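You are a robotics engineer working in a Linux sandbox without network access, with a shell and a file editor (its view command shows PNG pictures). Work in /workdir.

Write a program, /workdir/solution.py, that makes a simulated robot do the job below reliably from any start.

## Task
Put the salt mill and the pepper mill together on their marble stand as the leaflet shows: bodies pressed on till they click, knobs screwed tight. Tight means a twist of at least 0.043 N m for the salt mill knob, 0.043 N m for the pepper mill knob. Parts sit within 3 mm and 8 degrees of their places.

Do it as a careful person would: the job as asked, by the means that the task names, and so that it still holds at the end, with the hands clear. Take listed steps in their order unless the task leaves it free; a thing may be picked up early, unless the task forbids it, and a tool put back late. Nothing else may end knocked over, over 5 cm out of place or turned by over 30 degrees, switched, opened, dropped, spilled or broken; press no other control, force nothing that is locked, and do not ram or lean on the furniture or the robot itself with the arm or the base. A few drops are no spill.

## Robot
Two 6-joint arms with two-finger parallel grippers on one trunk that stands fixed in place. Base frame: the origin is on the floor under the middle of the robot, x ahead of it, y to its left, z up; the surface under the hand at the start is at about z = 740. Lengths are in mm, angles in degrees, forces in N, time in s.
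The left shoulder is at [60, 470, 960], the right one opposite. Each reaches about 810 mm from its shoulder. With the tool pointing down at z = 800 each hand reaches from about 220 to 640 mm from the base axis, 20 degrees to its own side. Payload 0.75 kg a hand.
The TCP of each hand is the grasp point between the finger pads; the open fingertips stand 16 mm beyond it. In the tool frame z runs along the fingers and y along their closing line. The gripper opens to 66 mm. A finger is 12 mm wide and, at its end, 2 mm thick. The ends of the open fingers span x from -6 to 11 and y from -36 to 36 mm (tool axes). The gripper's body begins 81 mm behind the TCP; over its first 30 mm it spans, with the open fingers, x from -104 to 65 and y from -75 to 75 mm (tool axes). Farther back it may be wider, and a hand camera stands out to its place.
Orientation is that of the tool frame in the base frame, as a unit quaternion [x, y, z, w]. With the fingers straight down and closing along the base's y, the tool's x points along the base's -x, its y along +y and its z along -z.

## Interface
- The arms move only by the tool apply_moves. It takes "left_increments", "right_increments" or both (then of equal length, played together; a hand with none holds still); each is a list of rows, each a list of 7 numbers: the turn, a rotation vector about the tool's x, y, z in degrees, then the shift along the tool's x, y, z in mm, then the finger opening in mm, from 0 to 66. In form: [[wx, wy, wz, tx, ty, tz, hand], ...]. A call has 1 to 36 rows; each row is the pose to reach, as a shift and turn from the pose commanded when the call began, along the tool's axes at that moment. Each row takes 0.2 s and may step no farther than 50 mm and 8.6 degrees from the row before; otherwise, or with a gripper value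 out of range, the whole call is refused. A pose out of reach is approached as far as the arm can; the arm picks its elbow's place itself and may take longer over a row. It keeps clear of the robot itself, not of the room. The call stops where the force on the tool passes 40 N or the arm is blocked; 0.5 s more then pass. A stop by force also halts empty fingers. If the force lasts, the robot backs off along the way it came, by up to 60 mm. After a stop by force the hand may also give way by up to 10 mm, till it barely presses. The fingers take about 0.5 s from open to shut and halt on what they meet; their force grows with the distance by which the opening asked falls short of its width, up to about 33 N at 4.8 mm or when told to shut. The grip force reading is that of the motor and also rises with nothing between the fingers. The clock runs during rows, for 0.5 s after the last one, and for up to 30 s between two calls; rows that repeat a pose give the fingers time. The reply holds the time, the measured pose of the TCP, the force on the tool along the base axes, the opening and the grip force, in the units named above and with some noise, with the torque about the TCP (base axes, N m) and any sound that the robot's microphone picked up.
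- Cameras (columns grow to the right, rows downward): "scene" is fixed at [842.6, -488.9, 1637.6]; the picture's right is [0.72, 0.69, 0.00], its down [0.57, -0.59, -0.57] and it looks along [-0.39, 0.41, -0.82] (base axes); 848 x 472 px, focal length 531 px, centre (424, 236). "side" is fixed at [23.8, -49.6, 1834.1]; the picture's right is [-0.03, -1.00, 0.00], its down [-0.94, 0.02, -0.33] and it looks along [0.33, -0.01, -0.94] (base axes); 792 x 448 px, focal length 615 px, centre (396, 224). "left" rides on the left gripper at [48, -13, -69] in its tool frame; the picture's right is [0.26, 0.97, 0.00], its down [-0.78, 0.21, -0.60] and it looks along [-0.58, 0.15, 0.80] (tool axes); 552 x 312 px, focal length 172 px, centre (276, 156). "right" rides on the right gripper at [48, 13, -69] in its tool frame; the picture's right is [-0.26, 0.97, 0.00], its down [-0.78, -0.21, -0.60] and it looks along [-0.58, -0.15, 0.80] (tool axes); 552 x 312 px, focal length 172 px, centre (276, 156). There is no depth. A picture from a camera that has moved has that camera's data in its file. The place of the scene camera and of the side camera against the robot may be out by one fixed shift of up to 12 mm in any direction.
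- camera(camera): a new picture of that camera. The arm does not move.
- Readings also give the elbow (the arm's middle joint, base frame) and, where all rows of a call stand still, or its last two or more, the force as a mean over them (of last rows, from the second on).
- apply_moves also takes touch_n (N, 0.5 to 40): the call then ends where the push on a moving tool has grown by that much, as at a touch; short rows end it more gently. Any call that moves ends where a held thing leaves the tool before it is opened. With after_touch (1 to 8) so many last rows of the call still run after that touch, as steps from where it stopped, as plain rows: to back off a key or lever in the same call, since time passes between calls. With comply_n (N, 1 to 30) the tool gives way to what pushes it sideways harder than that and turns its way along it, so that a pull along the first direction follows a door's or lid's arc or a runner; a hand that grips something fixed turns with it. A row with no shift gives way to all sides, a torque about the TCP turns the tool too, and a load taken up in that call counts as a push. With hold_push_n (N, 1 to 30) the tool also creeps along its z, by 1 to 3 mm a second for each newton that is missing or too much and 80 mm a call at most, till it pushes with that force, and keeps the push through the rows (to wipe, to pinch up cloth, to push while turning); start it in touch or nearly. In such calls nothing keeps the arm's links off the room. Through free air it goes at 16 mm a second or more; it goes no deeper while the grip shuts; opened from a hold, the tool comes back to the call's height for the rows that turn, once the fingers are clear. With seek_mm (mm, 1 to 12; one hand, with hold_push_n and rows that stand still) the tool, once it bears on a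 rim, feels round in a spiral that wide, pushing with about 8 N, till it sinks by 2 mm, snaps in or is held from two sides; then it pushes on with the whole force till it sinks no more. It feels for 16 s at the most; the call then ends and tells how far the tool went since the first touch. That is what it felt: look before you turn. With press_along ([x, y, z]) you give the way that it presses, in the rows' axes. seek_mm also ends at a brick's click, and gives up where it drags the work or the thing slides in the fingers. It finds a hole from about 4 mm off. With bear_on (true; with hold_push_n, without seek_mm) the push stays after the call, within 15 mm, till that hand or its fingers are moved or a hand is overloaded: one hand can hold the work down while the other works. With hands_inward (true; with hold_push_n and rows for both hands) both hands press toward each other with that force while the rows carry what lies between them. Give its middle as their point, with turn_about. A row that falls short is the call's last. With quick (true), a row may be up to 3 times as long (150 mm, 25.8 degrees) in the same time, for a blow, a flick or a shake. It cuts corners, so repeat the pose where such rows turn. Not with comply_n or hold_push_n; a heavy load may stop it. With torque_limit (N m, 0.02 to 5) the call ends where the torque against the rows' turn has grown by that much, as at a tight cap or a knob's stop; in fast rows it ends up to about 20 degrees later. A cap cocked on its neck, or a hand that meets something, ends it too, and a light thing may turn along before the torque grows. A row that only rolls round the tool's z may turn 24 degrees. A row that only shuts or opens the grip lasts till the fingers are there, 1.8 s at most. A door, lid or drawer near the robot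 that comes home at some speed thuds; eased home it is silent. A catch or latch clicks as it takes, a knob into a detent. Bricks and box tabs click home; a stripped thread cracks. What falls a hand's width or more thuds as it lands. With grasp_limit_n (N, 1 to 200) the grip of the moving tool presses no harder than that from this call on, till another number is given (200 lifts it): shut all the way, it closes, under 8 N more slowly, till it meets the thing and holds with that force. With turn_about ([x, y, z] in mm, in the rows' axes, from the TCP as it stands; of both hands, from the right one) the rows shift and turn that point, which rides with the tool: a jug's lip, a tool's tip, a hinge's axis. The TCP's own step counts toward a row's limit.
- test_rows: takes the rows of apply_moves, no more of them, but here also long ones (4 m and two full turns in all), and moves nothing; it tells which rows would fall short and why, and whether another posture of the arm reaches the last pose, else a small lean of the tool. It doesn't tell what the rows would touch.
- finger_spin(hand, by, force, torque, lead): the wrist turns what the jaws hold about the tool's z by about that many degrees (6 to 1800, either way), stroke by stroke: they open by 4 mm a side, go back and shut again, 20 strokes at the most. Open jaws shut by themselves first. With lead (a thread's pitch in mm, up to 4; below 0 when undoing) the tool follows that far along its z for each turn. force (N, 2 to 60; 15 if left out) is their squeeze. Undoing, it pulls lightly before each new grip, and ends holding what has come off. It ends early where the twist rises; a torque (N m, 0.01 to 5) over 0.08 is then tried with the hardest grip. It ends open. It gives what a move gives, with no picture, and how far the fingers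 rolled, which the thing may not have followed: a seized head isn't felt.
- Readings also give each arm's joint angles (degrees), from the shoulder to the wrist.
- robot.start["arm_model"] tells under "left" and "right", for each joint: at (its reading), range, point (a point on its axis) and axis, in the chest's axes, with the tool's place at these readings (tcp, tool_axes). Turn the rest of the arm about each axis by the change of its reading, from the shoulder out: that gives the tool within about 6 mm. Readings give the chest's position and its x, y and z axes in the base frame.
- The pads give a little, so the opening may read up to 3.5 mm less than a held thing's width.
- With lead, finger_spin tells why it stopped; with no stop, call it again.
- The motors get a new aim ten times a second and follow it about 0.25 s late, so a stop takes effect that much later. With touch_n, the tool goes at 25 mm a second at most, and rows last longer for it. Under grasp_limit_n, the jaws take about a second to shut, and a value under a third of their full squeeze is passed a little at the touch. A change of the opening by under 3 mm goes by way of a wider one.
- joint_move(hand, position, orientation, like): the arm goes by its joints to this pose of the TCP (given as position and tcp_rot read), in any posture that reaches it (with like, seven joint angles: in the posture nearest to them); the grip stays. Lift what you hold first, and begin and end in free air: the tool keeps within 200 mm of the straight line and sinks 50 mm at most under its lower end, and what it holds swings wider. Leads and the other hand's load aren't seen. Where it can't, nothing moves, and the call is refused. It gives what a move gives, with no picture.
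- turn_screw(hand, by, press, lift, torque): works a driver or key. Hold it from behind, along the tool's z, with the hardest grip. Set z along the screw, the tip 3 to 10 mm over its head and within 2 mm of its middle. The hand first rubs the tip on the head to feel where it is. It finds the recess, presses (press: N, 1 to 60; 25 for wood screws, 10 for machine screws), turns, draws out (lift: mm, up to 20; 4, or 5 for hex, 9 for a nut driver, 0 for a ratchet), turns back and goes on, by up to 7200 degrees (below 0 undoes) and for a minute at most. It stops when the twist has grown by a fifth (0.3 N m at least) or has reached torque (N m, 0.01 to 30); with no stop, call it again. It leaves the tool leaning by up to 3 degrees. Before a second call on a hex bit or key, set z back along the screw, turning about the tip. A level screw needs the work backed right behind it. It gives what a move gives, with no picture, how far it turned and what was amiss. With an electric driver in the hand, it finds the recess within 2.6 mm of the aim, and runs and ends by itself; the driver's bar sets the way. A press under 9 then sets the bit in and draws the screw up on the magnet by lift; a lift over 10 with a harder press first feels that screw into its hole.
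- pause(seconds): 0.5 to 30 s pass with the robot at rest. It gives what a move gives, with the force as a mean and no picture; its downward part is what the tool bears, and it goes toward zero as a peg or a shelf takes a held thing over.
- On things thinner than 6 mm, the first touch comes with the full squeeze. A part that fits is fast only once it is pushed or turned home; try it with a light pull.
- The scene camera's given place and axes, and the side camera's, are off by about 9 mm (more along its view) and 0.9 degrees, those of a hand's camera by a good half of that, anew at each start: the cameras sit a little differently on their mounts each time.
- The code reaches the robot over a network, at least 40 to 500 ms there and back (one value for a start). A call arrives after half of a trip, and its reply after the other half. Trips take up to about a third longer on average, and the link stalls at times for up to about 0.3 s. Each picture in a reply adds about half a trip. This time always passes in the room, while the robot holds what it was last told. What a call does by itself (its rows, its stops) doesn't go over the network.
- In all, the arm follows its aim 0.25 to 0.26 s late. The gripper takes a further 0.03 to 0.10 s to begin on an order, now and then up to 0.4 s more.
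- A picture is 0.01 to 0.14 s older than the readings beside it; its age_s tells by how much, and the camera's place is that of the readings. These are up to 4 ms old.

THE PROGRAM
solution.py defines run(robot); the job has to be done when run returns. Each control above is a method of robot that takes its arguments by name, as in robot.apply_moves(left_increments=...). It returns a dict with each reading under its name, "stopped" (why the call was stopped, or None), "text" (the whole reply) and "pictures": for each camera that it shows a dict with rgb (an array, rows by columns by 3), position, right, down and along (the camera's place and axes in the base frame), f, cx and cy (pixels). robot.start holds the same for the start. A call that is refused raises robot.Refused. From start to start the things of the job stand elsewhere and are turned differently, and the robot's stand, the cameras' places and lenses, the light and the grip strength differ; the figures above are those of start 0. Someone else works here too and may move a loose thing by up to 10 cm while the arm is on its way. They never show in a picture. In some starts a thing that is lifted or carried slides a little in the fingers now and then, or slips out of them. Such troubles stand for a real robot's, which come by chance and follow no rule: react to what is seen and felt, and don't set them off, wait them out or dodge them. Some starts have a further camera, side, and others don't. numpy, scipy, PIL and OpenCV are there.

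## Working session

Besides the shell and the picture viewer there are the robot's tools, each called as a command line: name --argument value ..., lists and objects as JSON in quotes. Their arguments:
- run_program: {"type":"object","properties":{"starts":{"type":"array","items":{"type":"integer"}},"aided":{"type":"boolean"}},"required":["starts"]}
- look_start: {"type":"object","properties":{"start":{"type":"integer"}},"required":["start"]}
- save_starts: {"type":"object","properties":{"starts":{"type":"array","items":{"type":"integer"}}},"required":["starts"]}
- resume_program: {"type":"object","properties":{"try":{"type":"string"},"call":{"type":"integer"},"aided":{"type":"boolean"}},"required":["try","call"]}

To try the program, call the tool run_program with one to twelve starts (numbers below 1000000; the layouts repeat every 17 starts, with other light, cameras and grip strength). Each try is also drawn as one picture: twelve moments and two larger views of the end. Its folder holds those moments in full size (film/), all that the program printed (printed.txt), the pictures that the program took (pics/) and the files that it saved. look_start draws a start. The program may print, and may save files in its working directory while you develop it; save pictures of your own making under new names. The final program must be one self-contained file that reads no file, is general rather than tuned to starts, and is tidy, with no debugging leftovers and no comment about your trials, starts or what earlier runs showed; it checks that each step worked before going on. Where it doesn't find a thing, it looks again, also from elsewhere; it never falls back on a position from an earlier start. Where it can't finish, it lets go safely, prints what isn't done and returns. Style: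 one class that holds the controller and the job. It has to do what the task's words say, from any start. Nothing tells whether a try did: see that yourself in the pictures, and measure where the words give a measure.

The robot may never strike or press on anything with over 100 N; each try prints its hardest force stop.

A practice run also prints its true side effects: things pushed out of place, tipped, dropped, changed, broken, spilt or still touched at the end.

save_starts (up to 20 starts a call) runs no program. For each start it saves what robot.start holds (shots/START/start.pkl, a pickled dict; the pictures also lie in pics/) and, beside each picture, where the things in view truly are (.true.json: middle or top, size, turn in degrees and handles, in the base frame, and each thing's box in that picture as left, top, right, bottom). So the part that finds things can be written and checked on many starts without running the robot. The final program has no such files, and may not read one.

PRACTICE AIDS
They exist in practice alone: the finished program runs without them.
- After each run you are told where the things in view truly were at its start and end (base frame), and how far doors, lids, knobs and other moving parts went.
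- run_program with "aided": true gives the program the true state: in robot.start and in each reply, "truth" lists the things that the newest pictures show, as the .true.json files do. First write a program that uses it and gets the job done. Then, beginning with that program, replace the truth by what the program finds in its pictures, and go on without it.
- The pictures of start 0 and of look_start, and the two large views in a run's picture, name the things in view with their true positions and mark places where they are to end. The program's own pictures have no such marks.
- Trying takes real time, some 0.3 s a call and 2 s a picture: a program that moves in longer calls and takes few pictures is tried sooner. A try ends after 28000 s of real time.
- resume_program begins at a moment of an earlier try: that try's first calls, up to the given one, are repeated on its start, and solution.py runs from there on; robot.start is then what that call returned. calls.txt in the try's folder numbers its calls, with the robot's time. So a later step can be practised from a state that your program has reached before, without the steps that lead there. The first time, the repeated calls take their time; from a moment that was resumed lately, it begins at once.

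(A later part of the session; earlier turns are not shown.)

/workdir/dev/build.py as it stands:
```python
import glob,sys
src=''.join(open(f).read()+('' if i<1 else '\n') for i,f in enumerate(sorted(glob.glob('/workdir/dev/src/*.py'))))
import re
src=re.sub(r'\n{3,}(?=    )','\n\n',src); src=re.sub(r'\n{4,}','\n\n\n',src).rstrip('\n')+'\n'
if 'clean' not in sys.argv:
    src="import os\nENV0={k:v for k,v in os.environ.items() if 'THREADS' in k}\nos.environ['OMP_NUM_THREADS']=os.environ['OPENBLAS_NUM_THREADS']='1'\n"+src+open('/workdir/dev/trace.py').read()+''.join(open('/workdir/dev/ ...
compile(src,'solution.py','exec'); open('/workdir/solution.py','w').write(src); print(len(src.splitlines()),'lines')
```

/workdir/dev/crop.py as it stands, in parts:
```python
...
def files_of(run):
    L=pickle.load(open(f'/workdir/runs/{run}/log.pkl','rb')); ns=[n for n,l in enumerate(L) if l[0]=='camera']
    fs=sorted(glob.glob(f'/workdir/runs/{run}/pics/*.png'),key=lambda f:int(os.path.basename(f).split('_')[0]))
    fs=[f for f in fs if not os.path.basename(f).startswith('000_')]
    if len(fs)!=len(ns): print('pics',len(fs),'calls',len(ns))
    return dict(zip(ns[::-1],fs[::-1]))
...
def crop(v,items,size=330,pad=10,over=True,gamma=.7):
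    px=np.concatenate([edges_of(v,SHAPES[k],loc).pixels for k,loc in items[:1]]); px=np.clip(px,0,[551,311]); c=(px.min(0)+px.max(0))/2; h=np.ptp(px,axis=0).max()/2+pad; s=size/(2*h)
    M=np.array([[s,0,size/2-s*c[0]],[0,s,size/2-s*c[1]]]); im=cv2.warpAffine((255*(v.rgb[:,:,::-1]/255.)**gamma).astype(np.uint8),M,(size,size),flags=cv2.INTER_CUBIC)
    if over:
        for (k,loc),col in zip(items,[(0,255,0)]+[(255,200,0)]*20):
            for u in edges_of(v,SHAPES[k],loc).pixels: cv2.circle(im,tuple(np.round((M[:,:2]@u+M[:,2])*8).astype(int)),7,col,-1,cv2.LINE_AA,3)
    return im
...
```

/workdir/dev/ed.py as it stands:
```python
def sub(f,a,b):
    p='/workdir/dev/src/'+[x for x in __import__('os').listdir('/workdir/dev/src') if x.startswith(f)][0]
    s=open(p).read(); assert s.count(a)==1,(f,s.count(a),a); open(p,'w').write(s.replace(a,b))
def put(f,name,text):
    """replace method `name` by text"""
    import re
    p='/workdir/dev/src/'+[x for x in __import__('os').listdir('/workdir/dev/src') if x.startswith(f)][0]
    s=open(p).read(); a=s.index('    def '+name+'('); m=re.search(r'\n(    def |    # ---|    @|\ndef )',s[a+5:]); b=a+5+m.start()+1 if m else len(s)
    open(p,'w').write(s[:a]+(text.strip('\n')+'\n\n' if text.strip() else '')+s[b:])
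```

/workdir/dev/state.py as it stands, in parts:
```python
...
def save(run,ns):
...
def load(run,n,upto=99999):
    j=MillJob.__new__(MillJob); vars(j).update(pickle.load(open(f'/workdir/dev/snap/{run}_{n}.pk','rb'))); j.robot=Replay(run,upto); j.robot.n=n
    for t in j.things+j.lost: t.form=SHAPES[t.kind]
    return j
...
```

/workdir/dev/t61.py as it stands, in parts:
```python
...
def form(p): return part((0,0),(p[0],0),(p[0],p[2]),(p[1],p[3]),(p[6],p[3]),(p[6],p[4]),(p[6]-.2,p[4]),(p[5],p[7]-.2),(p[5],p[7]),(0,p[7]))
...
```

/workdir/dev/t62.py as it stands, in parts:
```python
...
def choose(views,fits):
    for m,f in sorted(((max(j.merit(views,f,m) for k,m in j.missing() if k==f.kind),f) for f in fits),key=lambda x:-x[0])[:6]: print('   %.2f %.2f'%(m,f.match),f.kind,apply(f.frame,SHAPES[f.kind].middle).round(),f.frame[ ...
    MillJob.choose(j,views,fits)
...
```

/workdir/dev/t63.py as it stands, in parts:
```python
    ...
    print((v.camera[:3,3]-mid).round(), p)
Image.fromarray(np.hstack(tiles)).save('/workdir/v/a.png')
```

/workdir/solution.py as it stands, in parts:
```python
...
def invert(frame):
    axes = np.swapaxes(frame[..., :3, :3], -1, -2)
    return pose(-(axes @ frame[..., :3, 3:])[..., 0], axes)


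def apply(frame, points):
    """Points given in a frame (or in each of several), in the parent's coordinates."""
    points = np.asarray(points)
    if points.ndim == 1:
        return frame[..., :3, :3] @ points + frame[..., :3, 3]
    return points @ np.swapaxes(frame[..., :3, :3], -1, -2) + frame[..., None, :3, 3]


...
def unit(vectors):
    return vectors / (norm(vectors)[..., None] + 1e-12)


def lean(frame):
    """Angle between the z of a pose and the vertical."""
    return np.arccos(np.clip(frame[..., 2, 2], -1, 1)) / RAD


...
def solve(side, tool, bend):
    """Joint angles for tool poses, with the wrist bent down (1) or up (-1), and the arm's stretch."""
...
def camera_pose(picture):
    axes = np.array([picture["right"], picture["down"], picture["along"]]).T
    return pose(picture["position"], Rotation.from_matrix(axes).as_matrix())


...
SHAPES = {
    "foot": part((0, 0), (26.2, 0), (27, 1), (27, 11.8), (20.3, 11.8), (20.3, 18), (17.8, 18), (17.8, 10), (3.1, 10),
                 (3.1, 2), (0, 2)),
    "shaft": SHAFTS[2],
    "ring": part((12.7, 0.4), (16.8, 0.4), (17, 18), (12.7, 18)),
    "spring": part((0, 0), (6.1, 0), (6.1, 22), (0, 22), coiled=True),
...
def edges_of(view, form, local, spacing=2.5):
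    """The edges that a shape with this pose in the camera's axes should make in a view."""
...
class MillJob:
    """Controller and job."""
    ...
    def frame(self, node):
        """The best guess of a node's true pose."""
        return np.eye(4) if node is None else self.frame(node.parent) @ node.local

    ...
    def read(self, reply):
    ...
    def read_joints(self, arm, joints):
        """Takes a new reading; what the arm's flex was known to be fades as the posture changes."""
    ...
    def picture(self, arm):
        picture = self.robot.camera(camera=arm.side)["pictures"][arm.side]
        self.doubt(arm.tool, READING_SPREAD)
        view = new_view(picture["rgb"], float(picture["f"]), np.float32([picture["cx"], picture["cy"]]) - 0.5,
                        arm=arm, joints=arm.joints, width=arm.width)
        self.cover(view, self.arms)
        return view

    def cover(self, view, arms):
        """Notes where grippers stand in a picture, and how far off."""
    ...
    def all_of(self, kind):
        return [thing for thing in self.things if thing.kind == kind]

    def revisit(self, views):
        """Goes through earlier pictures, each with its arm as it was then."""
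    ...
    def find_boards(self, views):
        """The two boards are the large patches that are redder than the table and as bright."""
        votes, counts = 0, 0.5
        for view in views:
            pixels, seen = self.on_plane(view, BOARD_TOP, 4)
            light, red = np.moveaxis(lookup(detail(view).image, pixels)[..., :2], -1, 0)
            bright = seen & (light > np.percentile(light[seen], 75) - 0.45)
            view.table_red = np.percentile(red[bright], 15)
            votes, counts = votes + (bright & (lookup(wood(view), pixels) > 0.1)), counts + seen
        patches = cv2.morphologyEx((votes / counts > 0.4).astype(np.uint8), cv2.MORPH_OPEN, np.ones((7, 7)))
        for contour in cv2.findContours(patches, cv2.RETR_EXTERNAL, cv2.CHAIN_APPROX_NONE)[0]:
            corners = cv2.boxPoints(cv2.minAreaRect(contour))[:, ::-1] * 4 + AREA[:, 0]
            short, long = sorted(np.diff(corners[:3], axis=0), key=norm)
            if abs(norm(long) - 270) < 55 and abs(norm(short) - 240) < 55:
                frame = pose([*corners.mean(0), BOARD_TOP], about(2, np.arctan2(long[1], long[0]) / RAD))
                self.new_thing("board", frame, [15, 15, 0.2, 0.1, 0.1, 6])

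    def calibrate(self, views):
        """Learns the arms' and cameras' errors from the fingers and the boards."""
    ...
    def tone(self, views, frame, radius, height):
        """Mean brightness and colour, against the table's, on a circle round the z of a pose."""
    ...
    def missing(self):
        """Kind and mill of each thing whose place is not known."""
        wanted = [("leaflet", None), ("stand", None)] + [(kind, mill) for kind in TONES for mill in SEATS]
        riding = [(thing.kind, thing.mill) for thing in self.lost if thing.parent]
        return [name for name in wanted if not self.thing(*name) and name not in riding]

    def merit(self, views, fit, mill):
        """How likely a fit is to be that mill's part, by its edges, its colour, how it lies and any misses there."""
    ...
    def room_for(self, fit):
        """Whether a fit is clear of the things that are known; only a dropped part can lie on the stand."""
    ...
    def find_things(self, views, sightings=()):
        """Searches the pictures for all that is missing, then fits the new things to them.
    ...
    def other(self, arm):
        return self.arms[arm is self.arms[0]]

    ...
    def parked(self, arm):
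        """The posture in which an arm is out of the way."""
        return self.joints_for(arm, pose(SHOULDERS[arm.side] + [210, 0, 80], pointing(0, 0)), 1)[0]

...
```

run_program --starts '[137,141,142,143,145,146,149]'

```text
start 137: the program ran to its end; ended at 2950 s after 1938 calls; force stops 0; side effects: none; picture: runs/042_start137/film.png
truly, at the start (base frame, mm): marble mill stand middle [494.0, -21.0, 751.0], turned 23.0 degrees; salt mill foot middle [322.0, 15.0, 749.0], turned -63.0 degrees; salt mill shaft middle [536.0, 273.0, 831.0], turned -90.0 degrees; salt burr ring middle [466.0, 438.0, 749.0], turned -133.0 degrees; mill spring middle [603.0, 246.0, 751.0], turned 81.0 degrees; mill bush middle [309.0, -86.0, 748.0], turned 58.0 degrees; salt mill top middle [462.0, 115.0, 763.0], turned -4.0 degrees; pepper mill foot middle [423.0, -167.0, 761.0], turned -80.0 degrees; pepper mill shaft middle [536.0, -263.0, 831.0], turned -90.0 degrees; pepper burr ring middle [308.0, -221.0, 749.0], turned -178.0 degrees; mill spring middle [478.0, -252.0, 763.0], turned -167.0 degrees; mill bush middle [516.0, -409.0, 754.0], turned 11.0 degrees; pepper mill top middle [463.0, -307.0, 769.0], turned 164.0 degrees; salt mill body middle [366.0, 147.0, 802.0], turned -133.0 degrees; salt mill knob middle [520.0, 431.0, 750.0], turned -77.0 degrees; pepper mill body middle [444.0, -451.0, 790.0], turned -18.0 degrees
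truly, at the end (base frame, mm): marble mill stand middle [494.0, -21.0, 751.0], turned 22.0 degrees; salt mill foot middle [443.0, -36.0, 767.0], turned -92.0 degrees; salt mill shaft middle [443.0, -36.0, 837.0], turned -55.0 degrees; salt burr ring middle [443.0, -36.0, 777.0], turned -42.0 degrees; mill bush middle [443.0, -36.0, 871.0], turned 138.0 degrees; salt mill top middle [443.0, -36.0, 888.0], turned 44.0 degrees; pepper mill foot middle [539.0, 5.0, 767.0], turned 10.0 degrees; pepper mill shaft middle [540.0, 5.0, 838.0], turned 36.0 degrees; pepper burr ring middle [539.0, 5.0, 777.0], turned -165.0 degrees; mill spring middle [540.0, 6.0, 792.0], turned -39.0 degrees; mill bush middle [539.0, 5.0, 871.0], turned 73.0 degrees; pepper mill top middle [540.0, 5.0, 888.0], turned -46.0 degrees; salt mill body middle [443.0, -36.0, 820.0], turned -12.0 degrees; salt mill knob middle [443.0, -36.0, 915.0], turned -12.0 degrees; pepper mill body middle [539.0, 5.0, 820.0], turned -33.0 degrees; pepper mill knob middle [540.0, 5.0, 915.0], turned -9.0 degrees
pepper bush: the stand is not where it was.
Both mills are together, their knobs tight.

start 141: the program ran to its end; ended at 2491 s after 2198 calls; force stops 0; side effects: none; picture: runs/042_start141/film.png
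truly, at the start (base frame, mm): marble mill stand middle [522.0, 44.0, 751.0], turned 98.0 degrees; salt mill foot middle [395.0, 361.0, 761.0], turned -124.0 degrees; salt mill shaft middle [535.0, 310.0, 831.0], turned -93.0 degrees; salt burr ring middle [382.0, 102.0, 749.0], turned 23.0 degrees; mill spring middle [286.0, 75.0, 751.0], turned 158.0 degrees; mill bush middle [332.0, -7.0, 748.0], turned 55.0 degrees; salt mill top middle [557.0, 372.0, 769.0], turned -100.0 degrees; pepper mill foot middle [458.0, -381.0, 749.0], turned 157.0 degrees; pepper mill shaft middle [536.0, -213.0, 831.0], turned -90.0 degrees; pepper burr ring middle [376.0, -102.0, 761.0], turned 81.0 degrees; mill spring middle [350.0, -262.0, 763.0], turned 15.0 degrees; mill bush middle [430.0, -219.0, 760.0], turned 158.0 degrees; pepper mill top middle [540.0, -276.0, 769.0], turned -109.0 degrees; salt mill body middle [524.0, 509.0, 790.0], turned -23.0 degrees; salt mill knob middle [288.0, 119.0, 750.0], turned -133.0 degrees; pepper mill body middle [630.0, -200.0, 790.0], turned -177.0 degrees
truly, at the end (base frame, mm): marble mill stand middle [522.0, 44.0, 751.0], turned 98.0 degrees; salt mill foot middle [524.0, -8.0, 767.0], turned 72.0 degrees; salt mill shaft middle [524.0, -9.0, 837.0], turned 129.0 degrees; salt burr ring middle [524.0, -8.0, 777.0], turned -49.0 degrees; mill spring middle [525.0, -9.0, 792.0], turned 48.0 degrees; mill bush middle [524.0, -9.0, 871.0], turned -16.0 degrees; salt mill top middle [524.0, -9.0, 888.0], turned -43.0 degrees; pepper mill foot middle [509.0, 94.0, 767.0], turned 77.0 degrees; pepper burr ring middle [509.0, 94.0, 777.0], turned 132.0 degrees; pepper mill top middle [508.0, 94.0, 888.0], turned -63.0 degrees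; salt mill body middle [524.0, -8.0, 820.0], turned 59.0 degrees; salt mill knob middle [524.0, -9.0, 915.0], turned -14.0 degrees; pepper mill body middle [509.0, 94.0, 820.0], turned 123.0 degrees; pepper mill knob middle [508.0, 94.0, 915.0], turned -132.0 degrees; prep board middle [453.0, 315.0, 751.0], turned -93.0 degrees; prep board middle [454.0, -213.0, 751.0], turned -90.0 degrees
pepper top: the top does not go on.
pepper top: the top is not where it was.
Both mills are together, their knobs tight.

start 142: the program ran to its end; ended at 3157 s after 1871 calls; force stops 0; side effects: none; picture: runs/042_start142/film.png
truly, at the start (base frame, mm): marble mill stand middle [396.0, 6.0, 751.0], turned 113.0 degrees; salt mill foot middle [528.0, 77.0, 749.0], turned -176.0 degrees; salt mill shaft middle [486.0, 273.0, 831.0], turned -90.0 degrees; salt burr ring middle [393.0, 453.0, 749.0], turned -159.0 degrees; mill spring middle [532.0, 209.0, 751.0], turned -94.0 degrees; mill bush middle [360.0, 351.0, 760.0], turned 12.0 degrees; salt mill top middle [569.0, 323.0, 757.0], turned 24.0 degrees; pepper mill foot middle [280.0, -284.0, 760.0], turned -177.0 degrees; pepper mill shaft middle [486.0, -263.0, 831.0], turned -90.0 degrees; pepper burr ring middle [575.0, -287.0, 749.0], turned -66.0 degrees; mill spring middle [511.0, -144.0, 763.0], turned -31.0 degrees; mill bush middle [302.0, -215.0, 760.0], turned -57.0 degrees; pepper mill top middle [367.0, -446.0, 757.0], turned -7.0 degrees; salt mill body middle [252.0, 230.0, 790.0], turned 89.0 degrees; salt mill knob middle [446.0, 275.0, 762.0], turned 52.0 degrees; pepper mill body middle [460.0, -379.0, 802.0], turned 89.0 degrees
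truly, at the end (base frame, mm): marble mill stand middle [396.0, 6.0, 751.0], turned 112.0 degrees; salt mill foot middle [409.0, -45.0, 767.0], turned 121.0 degrees; salt mill shaft middle [410.0, -45.0, 837.0], turned -26.0 degrees; salt burr ring middle [410.0, -45.0, 777.0], turned -36.0 degrees; mill spring middle [410.0, -45.0, 792.0], turned -109.0 degrees; mill bush middle [409.0, -45.0, 871.0], turned -178.0 degrees; salt mill top middle [410.0, -45.0, 888.0], turned 73.0 degrees; pepper mill foot middle [370.0, 52.0, 767.0], turned 56.0 degrees; pepper mill shaft middle [371.0, 52.0, 838.0], turned -168.0 degrees; pepper burr ring middle [371.0, 53.0, 777.0], turned -153.0 degrees; mill spring middle [371.0, 53.0, 792.0], turned -143.0 degrees; mill bush middle [370.0, 52.0, 871.0], turned 130.0 degrees; pepper mill top middle [371.0, 52.0, 888.0], turned -70.0 degrees; salt mill body middle [409.0, -45.0, 820.0], turned -39.0 degrees; salt mill knob middle [410.0, -45.0, 915.0], turned 133.0 degrees; pepper mill body middle [370.0, 52.0, 820.0], turned -4.0 degrees
salt ring: the ring is not between the fingers.
Both mills are together, their knobs tight.

start 143: the program ran to its end; ended at 2541 s after 1709 calls; force stops 0; side effects: none; picture: runs/042_start143/film.png
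truly, at the start (base frame, mm): marble mill stand middle [470.0, 51.0, 751.0], turned -5.0 degrees; salt mill foot middle [476.0, 399.0, 761.0], turned 32.0 degrees; salt mill shaft middle [536.0, 323.0, 831.0], turned -90.0 degrees; salt burr ring middle [323.0, 372.0, 756.0], turned 113.0 degrees; mill spring middle [301.0, 108.0, 751.0], turned -103.0 degrees; mill bush middle [617.0, 377.0, 748.0], turned -14.0 degrees; salt mill top middle [602.0, 446.0, 757.0], turned 99.0 degrees; pepper mill foot middle [567.0, -63.0, 756.0], turned 56.0 degrees; pepper mill shaft middle [536.0, -213.0, 831.0], turned -90.0 degrees; pepper burr ring middle [463.0, -336.0, 761.0], turned -52.0 degrees; mill spring middle [443.0, -31.0, 751.0], turned 158.0 degrees; mill bush middle [357.0, -236.0, 760.0], turned 92.0 degrees; pepper mill top middle [339.0, -311.0, 769.0], turned 158.0 degrees; salt mill body middle [493.0, 503.0, 790.0], turned 166.0 degrees; salt mill knob middle [387.0, -42.0, 750.0], turned -3.0 degrees; pepper mill body middle [543.0, -395.0, 790.0], turned -88.0 degrees
truly, at the end (base frame, mm): marble mill stand middle [470.0, 51.0, 751.0], turned -5.0 degrees; salt mill foot middle [419.0, 61.0, 767.0], turned -58.0 degrees; salt mill shaft middle [419.0, 61.0, 837.0], turned -79.0 degrees; salt burr ring middle [419.0, 61.0, 777.0], turned -35.0 degrees; mill bush middle [419.0, 62.0, 871.0], turned -87.0 degrees; salt mill top middle [419.0, 61.0, 888.0], turned -70.0 degrees; pepper mill foot middle [522.0, 53.0, 767.0], turned 27.0 degrees; pepper burr ring middle [523.0, 53.0, 777.0], turned 111.0 degrees; mill spring middle [522.0, 53.0, 792.0], turned 112.0 degrees; mill bush middle [522.0, 53.0, 871.0], turned -110.0 degrees; pepper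 mill top middle [522.0, 53.0, 888.0], turned -60.0 degrees; salt mill body middle [419.0, 61.0, 820.0], turned -117.0 degrees; salt mill knob middle [419.0, 61.0, 915.0], turned -48.0 degrees; pepper mill body middle [522.0, 53.0, 820.0], turned 69.0 degrees; pepper mill knob middle [522.0, 53.0, 915.0], turned 33.0 degrees; prep board middle [450.0, 323.0, 751.0], turned -90.0 degrees
pepper spring: the spring cannot be put down as it is held.
Both mills are together, their knobs tight.

start 145: the program ran to its end; ended at 2536 s after 1734 calls; force stops 0; side effects: none; picture: runs/042_start145/film.png
truly, at the start (base frame, mm): marble mill stand middle [507.0, 41.0, 751.0], turned -88.0 degrees; salt mill foot middle [312.0, 275.0, 757.0], turned -178.0 degrees; salt mill shaft middle [531.0, 326.0, 831.0], turned -93.0 degrees; salt burr ring middle [322.0, 418.0, 756.0], turned 73.0 degrees; mill spring middle [406.0, 39.0, 751.0], turned 125.0 degrees; mill bush middle [319.0, 80.0, 748.0], turned 85.0 degrees; salt mill top middle [441.0, 407.0, 769.0], turned -26.0 degrees; pepper mill foot middle [428.0, -147.0, 761.0], turned 119.0 degrees; pepper mill shaft middle [542.0, -226.0, 831.0], turned -84.0 degrees; pepper burr ring middle [392.0, -38.0, 749.0], turned 123.0 degrees; mill spring middle [289.0, -127.0, 751.0], turned 97.0 degrees; mill bush middle [516.0, -383.0, 748.0], turned -16.0 degrees; pepper mill top middle [364.0, -410.0, 757.0], turned 107.0 degrees; salt mill body middle [562.0, 440.0, 802.0], turned 35.0 degrees; salt mill knob middle [589.0, 48.0, 750.0], turned 144.0 degrees; pepper mill body middle [455.0, -237.0, 802.0], turned -74.0 degrees
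truly, at the end (base frame, mm): marble mill stand middle [508.0, 41.0, 751.0], turned -89.0 degrees; salt mill foot middle [513.0, 93.0, 767.0], turned -61.0 degrees; salt mill shaft middle [513.0, 92.0, 838.0], turned -63.0 degrees; salt burr ring middle [514.0, 93.0, 777.0], turned -101.0 degrees; mill spring middle [514.0, 92.0, 792.0], turned 104.0 degrees; mill bush middle [513.0, 92.0, 871.0], turned -37.0 degrees; salt mill top middle [513.0, 92.0, 888.0], turned 35.0 degrees; pepper mill foot middle [514.0, -11.0, 767.0], turned -150.0 degrees; pepper mill shaft middle [542.0, -226.0, 831.0], turned -84.0 degrees; pepper burr ring middle [392.0, -38.0, 749.0], turned 123.0 degrees; mill spring middle [289.0, -127.0, 751.0], turned 97.0 degrees; mill bush middle [516.0, -383.0, 748.0], turned -16.0 degrees; pepper mill top middle [364.0, -410.0, 757.0], turned 107.0 degrees; salt mill body middle [513.0, 93.0, 820.0], turned 111.0 degrees; salt mill knob middle [513.0, 92.0, 915.0], turned 154.0 degrees; pepper mill body middle [455.0, -237.0, 802.0], turned -74.0 degrees
pepper shaft: the shaft cannot be brought to its place.
pepper shaft: the shaft is not to be found.
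pepper shaft: the shaft is not to be found.
pepper shaft: the shaft is not to be found.
pepper shaft: the shaft is not to be found.
pepper shaft: the shaft is not to be found.
pepper shaft: the shaft is not to be found.
pepper shaft: the shaft is not to be found.
pepper shaft: the shaft is not to be found.
pepper shaft: the shaft is not to be found.
pepper shaft: the shaft is not to be found.
pepper shaft: the shaft is not to be found.
Not done: pepper shaft, pepper ring, pepper spring, pepper body, pepper bush, pepper top, pepper knob, pepper knob's tightening.

start 146: the program ran to its end; ended at 2406 s after 1803 calls; force stops 0; side effects: none; picture: runs/042_start146/film.png
truly, at the start (base frame, mm): marble mill stand middle [477.0, -42.0, 751.0], turned -99.0 degrees; salt mill foot middle [343.0, -1.0, 749.0], turned -108.0 degrees; salt mill shaft middle [536.0, 223.0, 831.0], turned -90.0 degrees; salt burr ring middle [401.0, 104.0, 761.0], turned 117.0 degrees; mill spring middle [283.0, 173.0, 751.0], turned -168.0 degrees; mill bush middle [589.0, 350.0, 750.0], turned -40.0 degrees; salt mill top middle [349.0, 340.0, 769.0], turned -156.0 degrees; pepper mill foot middle [342.0, -106.0, 749.0], turned 56.0 degrees; pepper mill shaft middle [536.0, -313.0, 831.0], turned -90.0 degrees; pepper burr ring middle [596.0, -379.0, 757.0], turned 92.0 degrees; mill spring middle [294.0, -332.0, 751.0], turned -74.0 degrees; mill bush middle [588.0, 22.0, 748.0], turned 10.0 degrees; pepper mill top middle [308.0, -445.0, 757.0], turned 111.0 degrees; salt mill body middle [510.0, 391.0, 790.0], turned 24.0 degrees; salt mill knob middle [443.0, 309.0, 762.0], turned -88.0 degrees; pepper mill body middle [450.0, -222.0, 802.0],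 turned 42.0 degrees
truly, at the end (base frame, mm): marble mill stand middle [476.0, -42.0, 751.0], turned -99.0 degrees; salt mill foot middle [491.0, 9.0, 767.0], turned 3.0 degrees; salt burr ring middle [491.0, 9.0, 777.0], turned 68.0 degrees; mill spring middle [492.0, 9.0, 792.0], turned 69.0 degrees; mill bush middle [491.0, 9.0, 871.0], turned -117.0 degrees; salt mill top middle [491.0, 9.0, 888.0], turned 84.0 degrees; pepper mill foot middle [474.0, -95.0, 767.0], turned -164.0 degrees; pepper mill shaft middle [473.0, -95.0, 837.0], turned 15.0 degrees; pepper burr ring middle [474.0, -95.0, 777.0], turned -99.0 degrees; mill spring middle [474.0, -95.0, 792.0], turned 79.0 degrees; pepper mill top middle [474.0, -95.0, 888.0], turned -66.0 degrees; salt mill body middle [491.0, 9.0, 820.0], turned -117.0 degrees; salt mill knob middle [491.0, 9.0, 915.0], turned 21.0 degrees; pepper mill body middle [474.0, -95.0, 820.0], turned -155.0 degrees; pepper mill knob middle [473.0, -95.0, 915.0], turned -9.0 degrees; prep board middle [454.0, -313.0, 751.0], turned -90.0 degrees
pepper body: the body is not where it was.
Both mills are together, their knobs tight.

start 149: the program ran to its end; ended at 2818 s after 2189 calls; force stops 0; side effects: none; picture: runs/042_start149/film.png
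truly, at the start (base frame, mm): marble mill stand middle [494.0, -40.0, 751.0], turned -80.0 degrees; salt mill foot middle [349.0, 387.0, 749.0], turned -4.0 degrees; salt mill shaft middle [536.0, 223.0, 831.0], turned -90.0 degrees; salt burr ring middle [371.0, -17.0, 749.0], turned 120.0 degrees; mill spring middle [448.0, 166.0, 763.0], turned 51.0 degrees; mill bush middle [478.0, 385.0, 748.0], turned -180.0 degrees; salt mill top middle [544.0, 380.0, 763.0], turned -17.0 degrees; pepper mill foot middle [456.0, -218.0, 761.0], turned -97.0 degrees; pepper mill shaft middle [536.0, -313.0, 831.0], turned -90.0 degrees; pepper burr ring middle [438.0, -287.0, 761.0], turned 158.0 degrees; mill spring middle [602.0, -408.0, 751.0], turned 94.0 degrees; mill bush middle [323.0, -97.0, 748.0], turned 75.0 degrees; pepper mill top middle [388.0, -469.0, 763.0], turned 26.0 degrees; salt mill body middle [625.0, 248.0, 790.0], turned -69.0 degrees; salt mill knob middle [301.0, 104.0, 750.0], turned -25.0 degrees; pepper mill body middle [532.0, -499.0, 790.0], turned -69.0 degrees
truly, at the end (base frame, mm): marble mill stand middle [495.0, -40.0, 751.0], turned -80.0 degrees; salt mill foot middle [491.0, 12.0, 767.0], turned 173.0 degrees; salt mill shaft middle [492.0, 12.0, 837.0], turned -142.0 degrees; salt burr ring middle [491.0, 12.0, 777.0], turned 29.0 degrees; mill spring middle [491.0, 12.0, 792.0], turned -42.0 degrees; mill bush middle [492.0, 12.0, 871.0], turned -130.0 degrees; salt mill top middle [492.0, 12.0, 888.0], turned -134.0 degrees; pepper mill foot middle [509.0, -90.0, 767.0], turned 131.0 degrees; pepper mill shaft middle [509.0, -90.0, 837.0], turned -110.0 degrees; pepper burr ring middle [509.0, -90.0, 777.0], turned -113.0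 degrees; mill spring middle [510.0, -89.0, 792.0], turned 137.0 degrees; mill bush middle [509.0, -90.0, 871.0], turned -161.0 degrees; pepper mill top middle [509.0, -90.0, 888.0], turned 167.0 degrees; salt mill body middle [491.0, 12.0, 820.0], turned -130.0 degrees; salt mill knob middle [492.0, 12.0, 915.0], turned 139.0 degrees; pepper mill body middle [509.0, -90.0, 820.0], turned 79.0 degrees
salt foot: the foot does not sit right.
pepper ring: the ring slipped out of the fingers.
salt spring: the spring is not where it was.
salt top: the top is not where it was.
salt knob: the knob slipped out of the fingers.
salt knob: the knob has to be taken another way.
Both mills are together, their knobs tight.
```

```bash
cd /workdir/runs/042_start145; cmp solution.py /workdir/solution.py && echo same; awk '{print $1,$2,$4}' calls.txt | grep -n camera | awk -F'[: ]' '{printf "%s(%s) ",$2,$3}' | cut -c1-2200; echo; ls pics | grep "png" | grep "left\|right" | sed -n 1,40p | tr '\n' ' '; ls pics | wc -l; cat /workdir/dev/crop.py | head -40
```

```text
same
8(10.6) 12(14.7) 16(19.0) 20(23.1) 24(27.4) 28(31.6) 32(35.7) 36(40.3) 40(44.5) 45(49.9) 50(55.7) 56(62.9) 60(67.0) 64(71.3) 68(75.4) 72(79.6) 76(83.7) 80(87.9) 84(92.4) 88(96.7) 93(102.2) 98(108.0) 106(149.3) 111(158.8) 117(169.8) 120(176.7) 125(185.8) 130(195.7) 135(203.9) 138(208.9) 143(218.5) 146(225.5) 151(233.8) 156(241.6) 162(251.3) 166(258.0) 172(267.0) 176(272.7) 182(283.1) 186(290.8) 192(301.0) 195(306.0) 200(314.1) 206(324.9) 212(335.4) 218(345.9) 224(387.0) 229(395.5) 236(406.0) 241(418.5) 248(429.5) 253(436.1) 259(447.1) 262(453.5) 268(492.7) 270(495.1) 272(496.9) 277(503.2) 284(515.0) 291(523.4) 297(536.6) 299(539.3) 301(541.0) 308(549.1) 313(557.9) 314(558.4) 316(560.1) 317(560.6) 320(563.2) 321(563.7) 325(567.1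) 326(567.6) 330(572.8) 331(573.3) 332(573.8) 333(574.2) 341(590.0) 343(592.6) 345(594.5) 353(603.5) 359(613.9) 360(614.4) 362(616.1) 363(616.6) 366(619.2) 367(619.7) 370(622.1) 371(622.7) 375(627.5) 376(628.0) 377(628.5) 378(629.0) 388(649.5) 390(652.2) 392(654.0) 398(661.5) 404(671.4) 405(672.0) 407(673.7) 408(674.4) 411(677.0) 412(677.6) 414(679.1) 415(679.8) 419(683.4) 420(684.0) 424(689.4) 425(690.0) 426(690.7) 427(691.3) 436(705.8) 440(709.9) 444(714.3) 448(718.5) 452(722.8) 456(727.0) 460(731.3) 464(735.4) 468(739.9) 473(745.2) 478(751.0) 484(758.3) 488(762.4) 492(767.0) 496(771.1) 500(775.2) 504(779.4) 508(783.4) 512(787.9) 516(792.1) 521(797.6) 526(803.4) 532(831.0) 536(835.2) 540(839.5) 544(843.6) 548(848.0) 552(852.2) 556(856.4) 560(860.8) 564(865.2) 569(870.7) 574(876.3) 580(883.5) 584(887.6) 588(891.9) 592(896.3) 596(901.0) 600(905.1) 605(910.9) 609(915.0) 614(920.4) 619(926.0) 625(948.3) 629(952.5) 633(957.0) 637(961.3) 641(965.6) 645(969.8) 649(974.0) 653(978.3) 657(982.5) 661(986.6) 665(991.2) 671(998.6) 675(1002.7) 679(1007.0) 683(1011.1) 687(1015.6) 691(1019.9) 695(1024.0) 699(1028.1) 703(1032.8) 708(1038.2) 713(1044.2) 719(1067.2) 723(1071.3) 727(1075.7) 731(1079.8) 735(1084.4) 739(1088.5) 743(1092.6) 747(1096.8) 751(1100.9) 756(1106.4) 761(1112.2) 767(1119.5) 771(1123.7) 775(1127.9) 779(1132.2) 783(1136.4) 787(1140.5) 791(1144.6) 795(1149.0) 799(1153.2) 803(1157.4) 808(1163.4) 814(1191.9) 818(1196.1) 822(1200.6) 826(1204

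000_left.png 000_right.png 009_left.png 014_left.png 019_left.png 024_left.png 028_left.png 033_left.png 038_left.png 043_left.png 047_left.png 053_left.png 059_left.png 067_right.png 071_right.png 076_right.png 081_right.png 086_right.png 090_right.png 095_right.png 1002_left.png 1007_left.png 100_right.png 1012_left.png 1018_right.png 1022_right.png 1026_right.png 1030_right.png 1034_right.png 1038_right.png 1043_right.png 1047_right.png 1051_right.png 1056_right.png 105_right.png 1061_right.png 1068_left.png 1070_left.png 1072_left.png 1079_left.png 888
"""python crop.py RUN KIND out n1 n2 ... : zoomed crops, plain and with model overlay"""
from off import *
import os
@functools.cache
def files_of(run):
    L=pickle.load(open(f'/workdir/runs/{run}/log.pkl','rb')); ns=[n for n,l in enumerate(L) if l[0]=='camera']
    fs=sorted(glob.glob(f'/workdir/runs/{run}/pics/*.png'),key=lambda f:int(os.path.basename(f).split('_')[0]))
    fs=[f for f in fs if not os.path.basename(f).startswith('000_')]
    if len(fs)!=len(ns): print('pics',len(fs),'calls',len(ns))
    return dict(zip(ns[::-1],fs[::-1]))
def picture_of(run,n,side):
    f=files_of(run)[n]; assert side in f; return cv2.imread(f)[:,:,::-1].copy()
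def tracks(run):
    L=pickle.load(open(f'/workdir/runs/{run}/log.pkl','rb')); P=L[0][2]['pictures']
    return pickle.load(open(f'/workdir/runs/{run}/tracks.pkl','rb')),P
def view_of(run,n,side,P):
    p=P[side]; return new_view(picture_of(run,n,side),float(p['f']),np.float32([p['cx'],p['cy']])-.5)
def crop(v,items,size=330,pad=10,over=True,gamma=.7):
    px=np.concatenate([edges_of(v,SHAPES[k],loc).pixels for k,loc in items[:1]]); px=np.clip(px,0,[551,311]); c=(px.min(0)+px.max(0))/2; h=np.ptp(px,axis=0).max()/2+pad; s=size/(2*h)
    M=np.array([[s,0,size/2-s*c[0]],[0,s,size/2-s*c[1]]]); im=cv2.warpAffine((255*(v.rgb[:,:,::-1]/255.)**gamma).astype(np.uint8),M,(size,size),flags=cv2.INTER_CUBIC)
    if over:
        for (k,loc),col in zip(items,[(0,255,0)]+[(255,200,0)]*20):
            for u in edges_of(v,SHAPES[k],loc).pixels: cv2.circle(im,tuple(np.round((M[:,:2]@u+M[:,2])*8).astype(int)),7,col,-1,cv2.LINE_AA,3)
    return im
if __name__=='__main__':
    run,kind,out=sys.argv[1:4]; T,P=tracks(run); A=[];B=[]
    for n in map(int,sys.argv[4:]):
        t=[t for t in T if t[0]==n and t[2]==kind]
        if not t: print('none',n); continue
        t=min(t,key=lambda t:norm(t[3][:3,3])); v=view_of(run,n,t[1],P)
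        items=[(kind,t[3])]+[(u[2],u[3]) for u in T if u[0]==n and u is not t and u[2] in PARTS]
        A.append(crop(v,items,over=False)); B.append(crop(v,items)); cv2.putText(B[-1],'%d %.2f'%(n,t[4] or 0),(4,14),0,.5,(0,0,255),1)
    k=min(len(A),4); sheet(sum([A[i:i+k]+[A[0]*0]*(k-len(A[i:i+k]))+B[i:i+k]+[A[0]*0]*(k-len(A[i:i+k])) for i in range(0,len(A),k)],[]),out,k)
```

View /workdir/runs/042_start145/film.png

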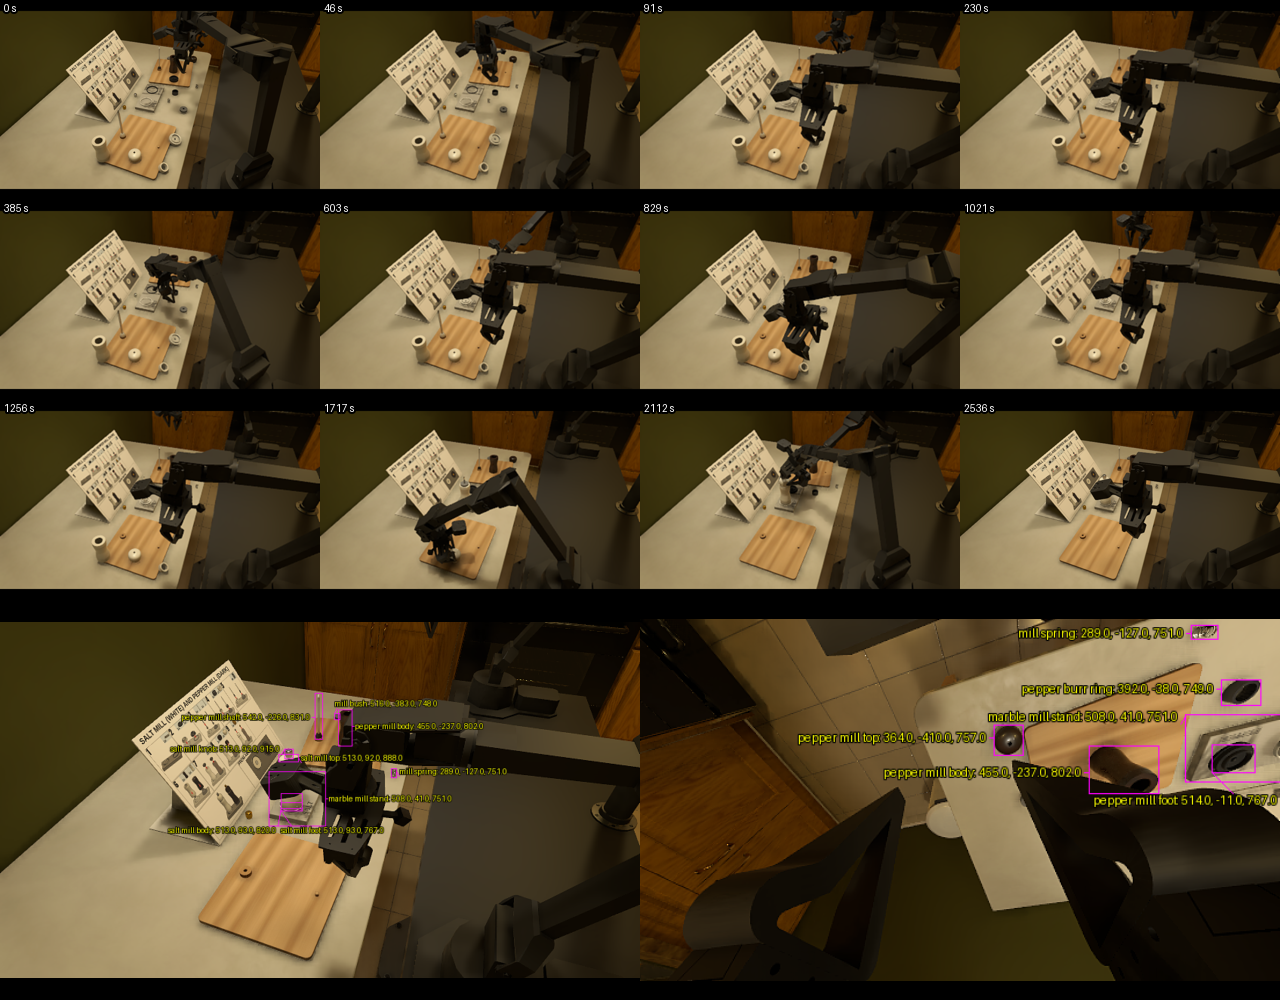

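save_starts --starts '[145]'

```text
shots/145: start.pkl, pics/000_scene.true.json, pics/000_right.true.json, pics/000_left.true.json, pics/000_side.true.json
```

```bash
cd /workdir/dev; export OMP_NUM_THREADS=1 OPENBLAS_NUM_THREADS=1; cat > t72.py <<'EOF'
import sys,glob,json,pickle,os,time
exec(open(sys.argv[1] if len(sys.argv)>1 else '/workdir/solution.py').read())
np.set_printoptions(precision=2,suppress=True,linewidth=200)
class R:
    start=pickle.load(open('/workdir/shots/145/start.pkl','rb'))
    def camera(s,camera): return {'pictures':{camera:s.p}}
r=R(); j=MillJob(r); mounts={a.side:a.camera.local.copy() for a in j.arms}
fs=sorted(glob.glob('/workdir/runs/042_start145/pics/*.png'),key=lambda f:int(os.path.basename(f).split('_')[0]))
fs=[f for f in fs if not os.path.basename(f).startswith('000_')]
def views(files):
    V=[]
    for f in files:
        side='left' if 'left' in f else 'right'; arm=j.arms[side=='right']; p=json.load(open(f[:-3]+'json')); p['rgb']=cv2.imread(f)[:,:,::-1].copy()
        o=j.other(arm); j.read_joints(o,j.parked(o))
        j.read_joints(arm,solve(side,camera_pose(p)@invert(mounts[side]),1)[0]); r.p=p; V.append(j.picture(arm))
    for a in j.arms: j.read_joints(a,j.parked(a))
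    return V
t0=time.time(); V=views(fs[:22]); j.calibrate(V)
for b in j.all_of('board')+j.all_of('socket'): F=j.frame(b); print(b.kind,F[:3,3],np.degrees(np.arctan2(F[1,0],F[0,0])).round(1))
ch=j.choose
def choose(vs,fits):
    for m,f in sorted(((max(j.merit(vs,f,m) for k,m in j.missing() if k==f.kind),f) for f in fits if f.kind=='shaft'),key=lambda x:-x[0])[:4]: print('   %.2f %.2f'%(m,f.match),f.kind,apply(f.frame,SHAPES[f.kind].middle).round(),f.frame[:3,2].round(1),j.room_for(f),j.tone(vs,f.frame,7,15),flush=True)
    ch(vs,fits)
j.choose=choose
for t in j.find_things(V): print(t.mill,t.kind,apply(j.frame(t),t.form.middle).round(),'%.2f'%t.merit,round(lean(j.frame(t))))
print(j.missing(),time.time()-t0)
for b in j.all_of('board')+j.all_of('socket'): F=j.frame(b); print(b.kind,F[:3,3],np.degrees(np.arctan2(F[1,0],F[0,0])).round(1))
from PIL import Image
T=[]
for v in j.revisit(V[11:]):
    im=v.rgb.copy()
    for b in j.all_of('board')+j.all_of('socket')+j.all_of('shaft'):
        e=edges_of(v,b.form,invert(j.frame(v.arm.camera))@j.frame(b))
        for u in e.pixels[e.points[:,2]>30]:
            if np.abs(u).max()<2000: cv2.circle(im,tuple(np.round(u).astype(int).tolist()),0,(0,255,0),-1)
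    T.append(im)
Image.fromarray(np.vstack([np.hstack(T[i:i+3]) for i in (0,3,6)])).save('/workdir/v/a.png')
EOF
timeout 150 python t72.py
```

```text
board [451.9  346.72 751.96] 89.0
board [ 460.74 -196.48  752.11] 7.0
socket [533.89 345.28 752.21] 89.0
socket [ 470.76 -277.86  752.29] 7.0
   0.22 0.47 shaft [532. 346. 832.] [0. 0. 1.] True [-0.12  0.04  0.04]
   -0.35 -0.01 shaft [ 467. -291.  832.] [0. 0. 1.] True [-0.53  0.12  0.13]
   -0.26 0.32 shaft [ 339. -316.  747.] [-0.1  1.  -0.1] True [-0.45  0.06  0.07]
   -0.37 0.29 shaft [ 238. -126.  747.] [-0.  -1.  -0.1] True [-0.37  0.04  0.06]
   -0.38 0.28 shaft [260. 276. 747.] [ 0.  -1.  -0.1] True [-0.37  0.05  0.09]
   -0.45 0.31 shaft [ 330. -247.  747.] [ 0.1 -1.  -0.1] True [-0.26  0.09  0.1 ]
salt shaft [532. 345. 832.] 0.22 1
salt foot [316. 287. 756.] 0.13 19
salt top [440. 423. 769.] 0.31 0
pepper top [ 355. -410.  757.] 0.02 0
pepper bush [404. -15. 748.] 0.16 0
salt bush [329.  94. 747.] 0.07 0
salt body [559. 460. 802.] 0.22 0
pepper body [ 448. -244.  802.] 0.01 1
pepper knob [611. 175. 749.] 0.28 0
salt ring [320. 430. 755.] 0.29 30
salt spring [418.  58. 751.] 0.12 0
[('foot', 'pepper'), ('shaft', 'pepper'), ('ring', 'pepper'), ('spring', 'pepper'), ('knob', 'salt')] 52.04846739768982
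board [450.4  348.18 751.93] 88.9
board [ 459.87 -196.16  752.15] 7.1
socket [532.38 346.63 752.01] 88.9
socket [ 470.01 -277.53  752.34] 7.1
```

```bash
cd /workdir/dev; export OMP_NUM_THREADS=1 OPENBLAS_NUM_THREADS=1; python - <<'EOF'
from ed import *
sub('e_see','''            short, long = sorted(np.diff(corners[:3], axis=0), key=norm)
''','''            short, long = sorted(np.diff(corners[:3], axis=0), key=lambda side: abs(unit(side)[1]))
''')
sub('e_see','''        """The two boards are the large patches that are redder than the table and as bright."""
''','''        """The two boards are the large patches that are redder than the table and as bright.

        They are nearly square; their long sides are those that run along the table.
        """
''')
EOF
python build.py clean; python lint.py; diff final_042.py ../solution.py
cat > t73.py <<'EOF'
import sys,glob,pickle,os,numpy as np,cv2
from crop import files_of
OLD={};NEW={}
exec(open('/workdir/dev/final_042.py').read(),OLD); exec(open('/workdir/solution.py').read(),NEW)
for run in sys.argv[1:]:
    L=pickle.load(open(f'/workdir/runs/{run}/log.pkl','rb')); F=files_of(run); out=[]
    for G in (OLD,NEW):
        class R:
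            start=L[0][2]
            def camera(s,camera): return {'pictures':{camera:s.p}}
        r=R(); j=G['MillJob'](r); V=[]
        for n,(name,kw,rep) in enumerate(L):
            if len(V)==22: break
            if name!='camera': j.read(rep)
            else:
                c=kw['camera']; r.p=dict(rep['pictures'][c],rgb=cv2.imread(F[n])[:,:,::-1].copy()); V.append(j.picture(j.arms[c=='right']))
        for v in j.revisit(V): j.cover(v,[v.arm])
        j.find_boards(V); out.append(np.array([b.local for b in j.all_of('board')]))
    print(run,'same' if np.array_equal(*out) else 'DIFFERENT',[round(float(np.degrees(np.arctan2(b[1,0],b[0,0])))) for b in out[1]],flush=True)
EOF
(timeout 120 python t73.py $(cd ../runs; ls -d 041_start* 040_start*) > /tmp/t73.txt 2>&1 &); timeout 150 python t72.py; sleep 5; cat /tmp/t73.txt
```

```text
2387 lines
undefined attrs set() unused {'__init__', 'run'}
unused globals set()
long []
1158c1158,1161
<         """The two boards are the large patches that are redder than the table and as bright."""
---
>         """The two boards are the large patches that are redder than the table and as bright.
> 
>         They are nearly square; their long sides are those that run along the table.
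>         """
1169c1172
<             short, long = sorted(np.diff(corners[:3], axis=0), key=norm)
---
>             short, long = sorted(np.diff(corners[:3], axis=0), key=lambda side: abs(unit(side)[1]))
board [442.12 332.18 751.92] 87.5
board [ 458.53 -232.78  752.06] 96.5
socket [524.04 328.65 751.94] 87.5
socket [ 540.01 -223.55  752.12] 96.5
   0.36 0.61 shaft [ 542. -224.  832.] [0. 0. 1.] True [-0.92  0.12  0.11]
   0.30 0.55 shaft [524. 330. 832.] [0. 0. 1.] True [-0.11  0.04  0.04]
salt shaft [524. 329. 832.] 0.30 0
pepper shaft [ 541. -222.  831.] 0.36 1
pepper foot [ 426. -145.  761.] 0.43 0
salt foot [306. 276. 757.] 0.23 18
pepper top [ 364. -409.  757.] 0.53 0
salt top [434. 408. 769.] 0.38 0
salt bush [315.  81. 748.] 0.27 0
pepper bush [ 516. -381.  747.] 0.26 0
pepper body [ 453. -234.  803.] 0.54 0
salt body [554. 443. 802.] 0.40 0
pepper knob [600. 156. 749.] 0.27 0
salt knob [585.  51. 749.] 0.14 0
pepper ring [389. -36. 749.] 0.37 0
salt ring [314. 419. 756.] 0.34 29
salt spring [402.  42. 751.] 0.21 0
pepper spring [ 286. -126.  751.] 0.23 0
[] 36.60370349884033
board [441.82 332.17 751.88] 87.6
board [ 458.63 -232.16  752.09] 96.5
socket [523.75 328.74 751.87] 87.6
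socket [ 540.1  -222.83  752.06] 96.5
040_start119 same [90, 93]
040_start121 same [91, 90]
040_start122 same [90, 90]
040_start124 same [90, 87]
040_start125 same [89, 92]
040_start127 same [92, 90]
040_start128 same [87, 97]
040_start130 same [90, 90]
040_start131 same [90, 90]
040_start133 same [90, 87]
040_start134 same [90, 90]
040_start135 same [90, 92]
041_start136 same [90, 91]
041_start138 same [88, 92]
041_start139 same [90, 90]
041_start140 same [93, 90]
```

```bash
cat /tmp/t73.txt | tail -7; cd /workdir; python - <<'EOF'
from PIL import Image
runs=['041_start151','041_start152','042_start137','042_start141','042_start142','042_start143','042_start146','042_start149']
S=Image.new('RGB',(1920,1140))
for i,r in enumerate(runs):
    im=Image.open(f'runs/{r}/film.png').convert('RGB'); w,h=im.size
    S.paste(im.crop((0,h-385,640,h-5)),(640*(i%3),380*(i//3)))
S.save('v/ends.png')
EOF
python -c "
import ast;s=open('/workdir/solution.py').read();ast.parse(s);exec(s,{'__name__':'x'});print('ok',len(s.splitlines()),'hooks' in s)"
```

```text
041_start138 same [88, 92]
041_start139 same [90, 90]
041_start140 same [93, 90]
041_start144 same [90, 90]
041_start147 same [90, 90]
041_start148 same [90, 90]
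041_start150 same [90, 88]
ok 2387 False
```

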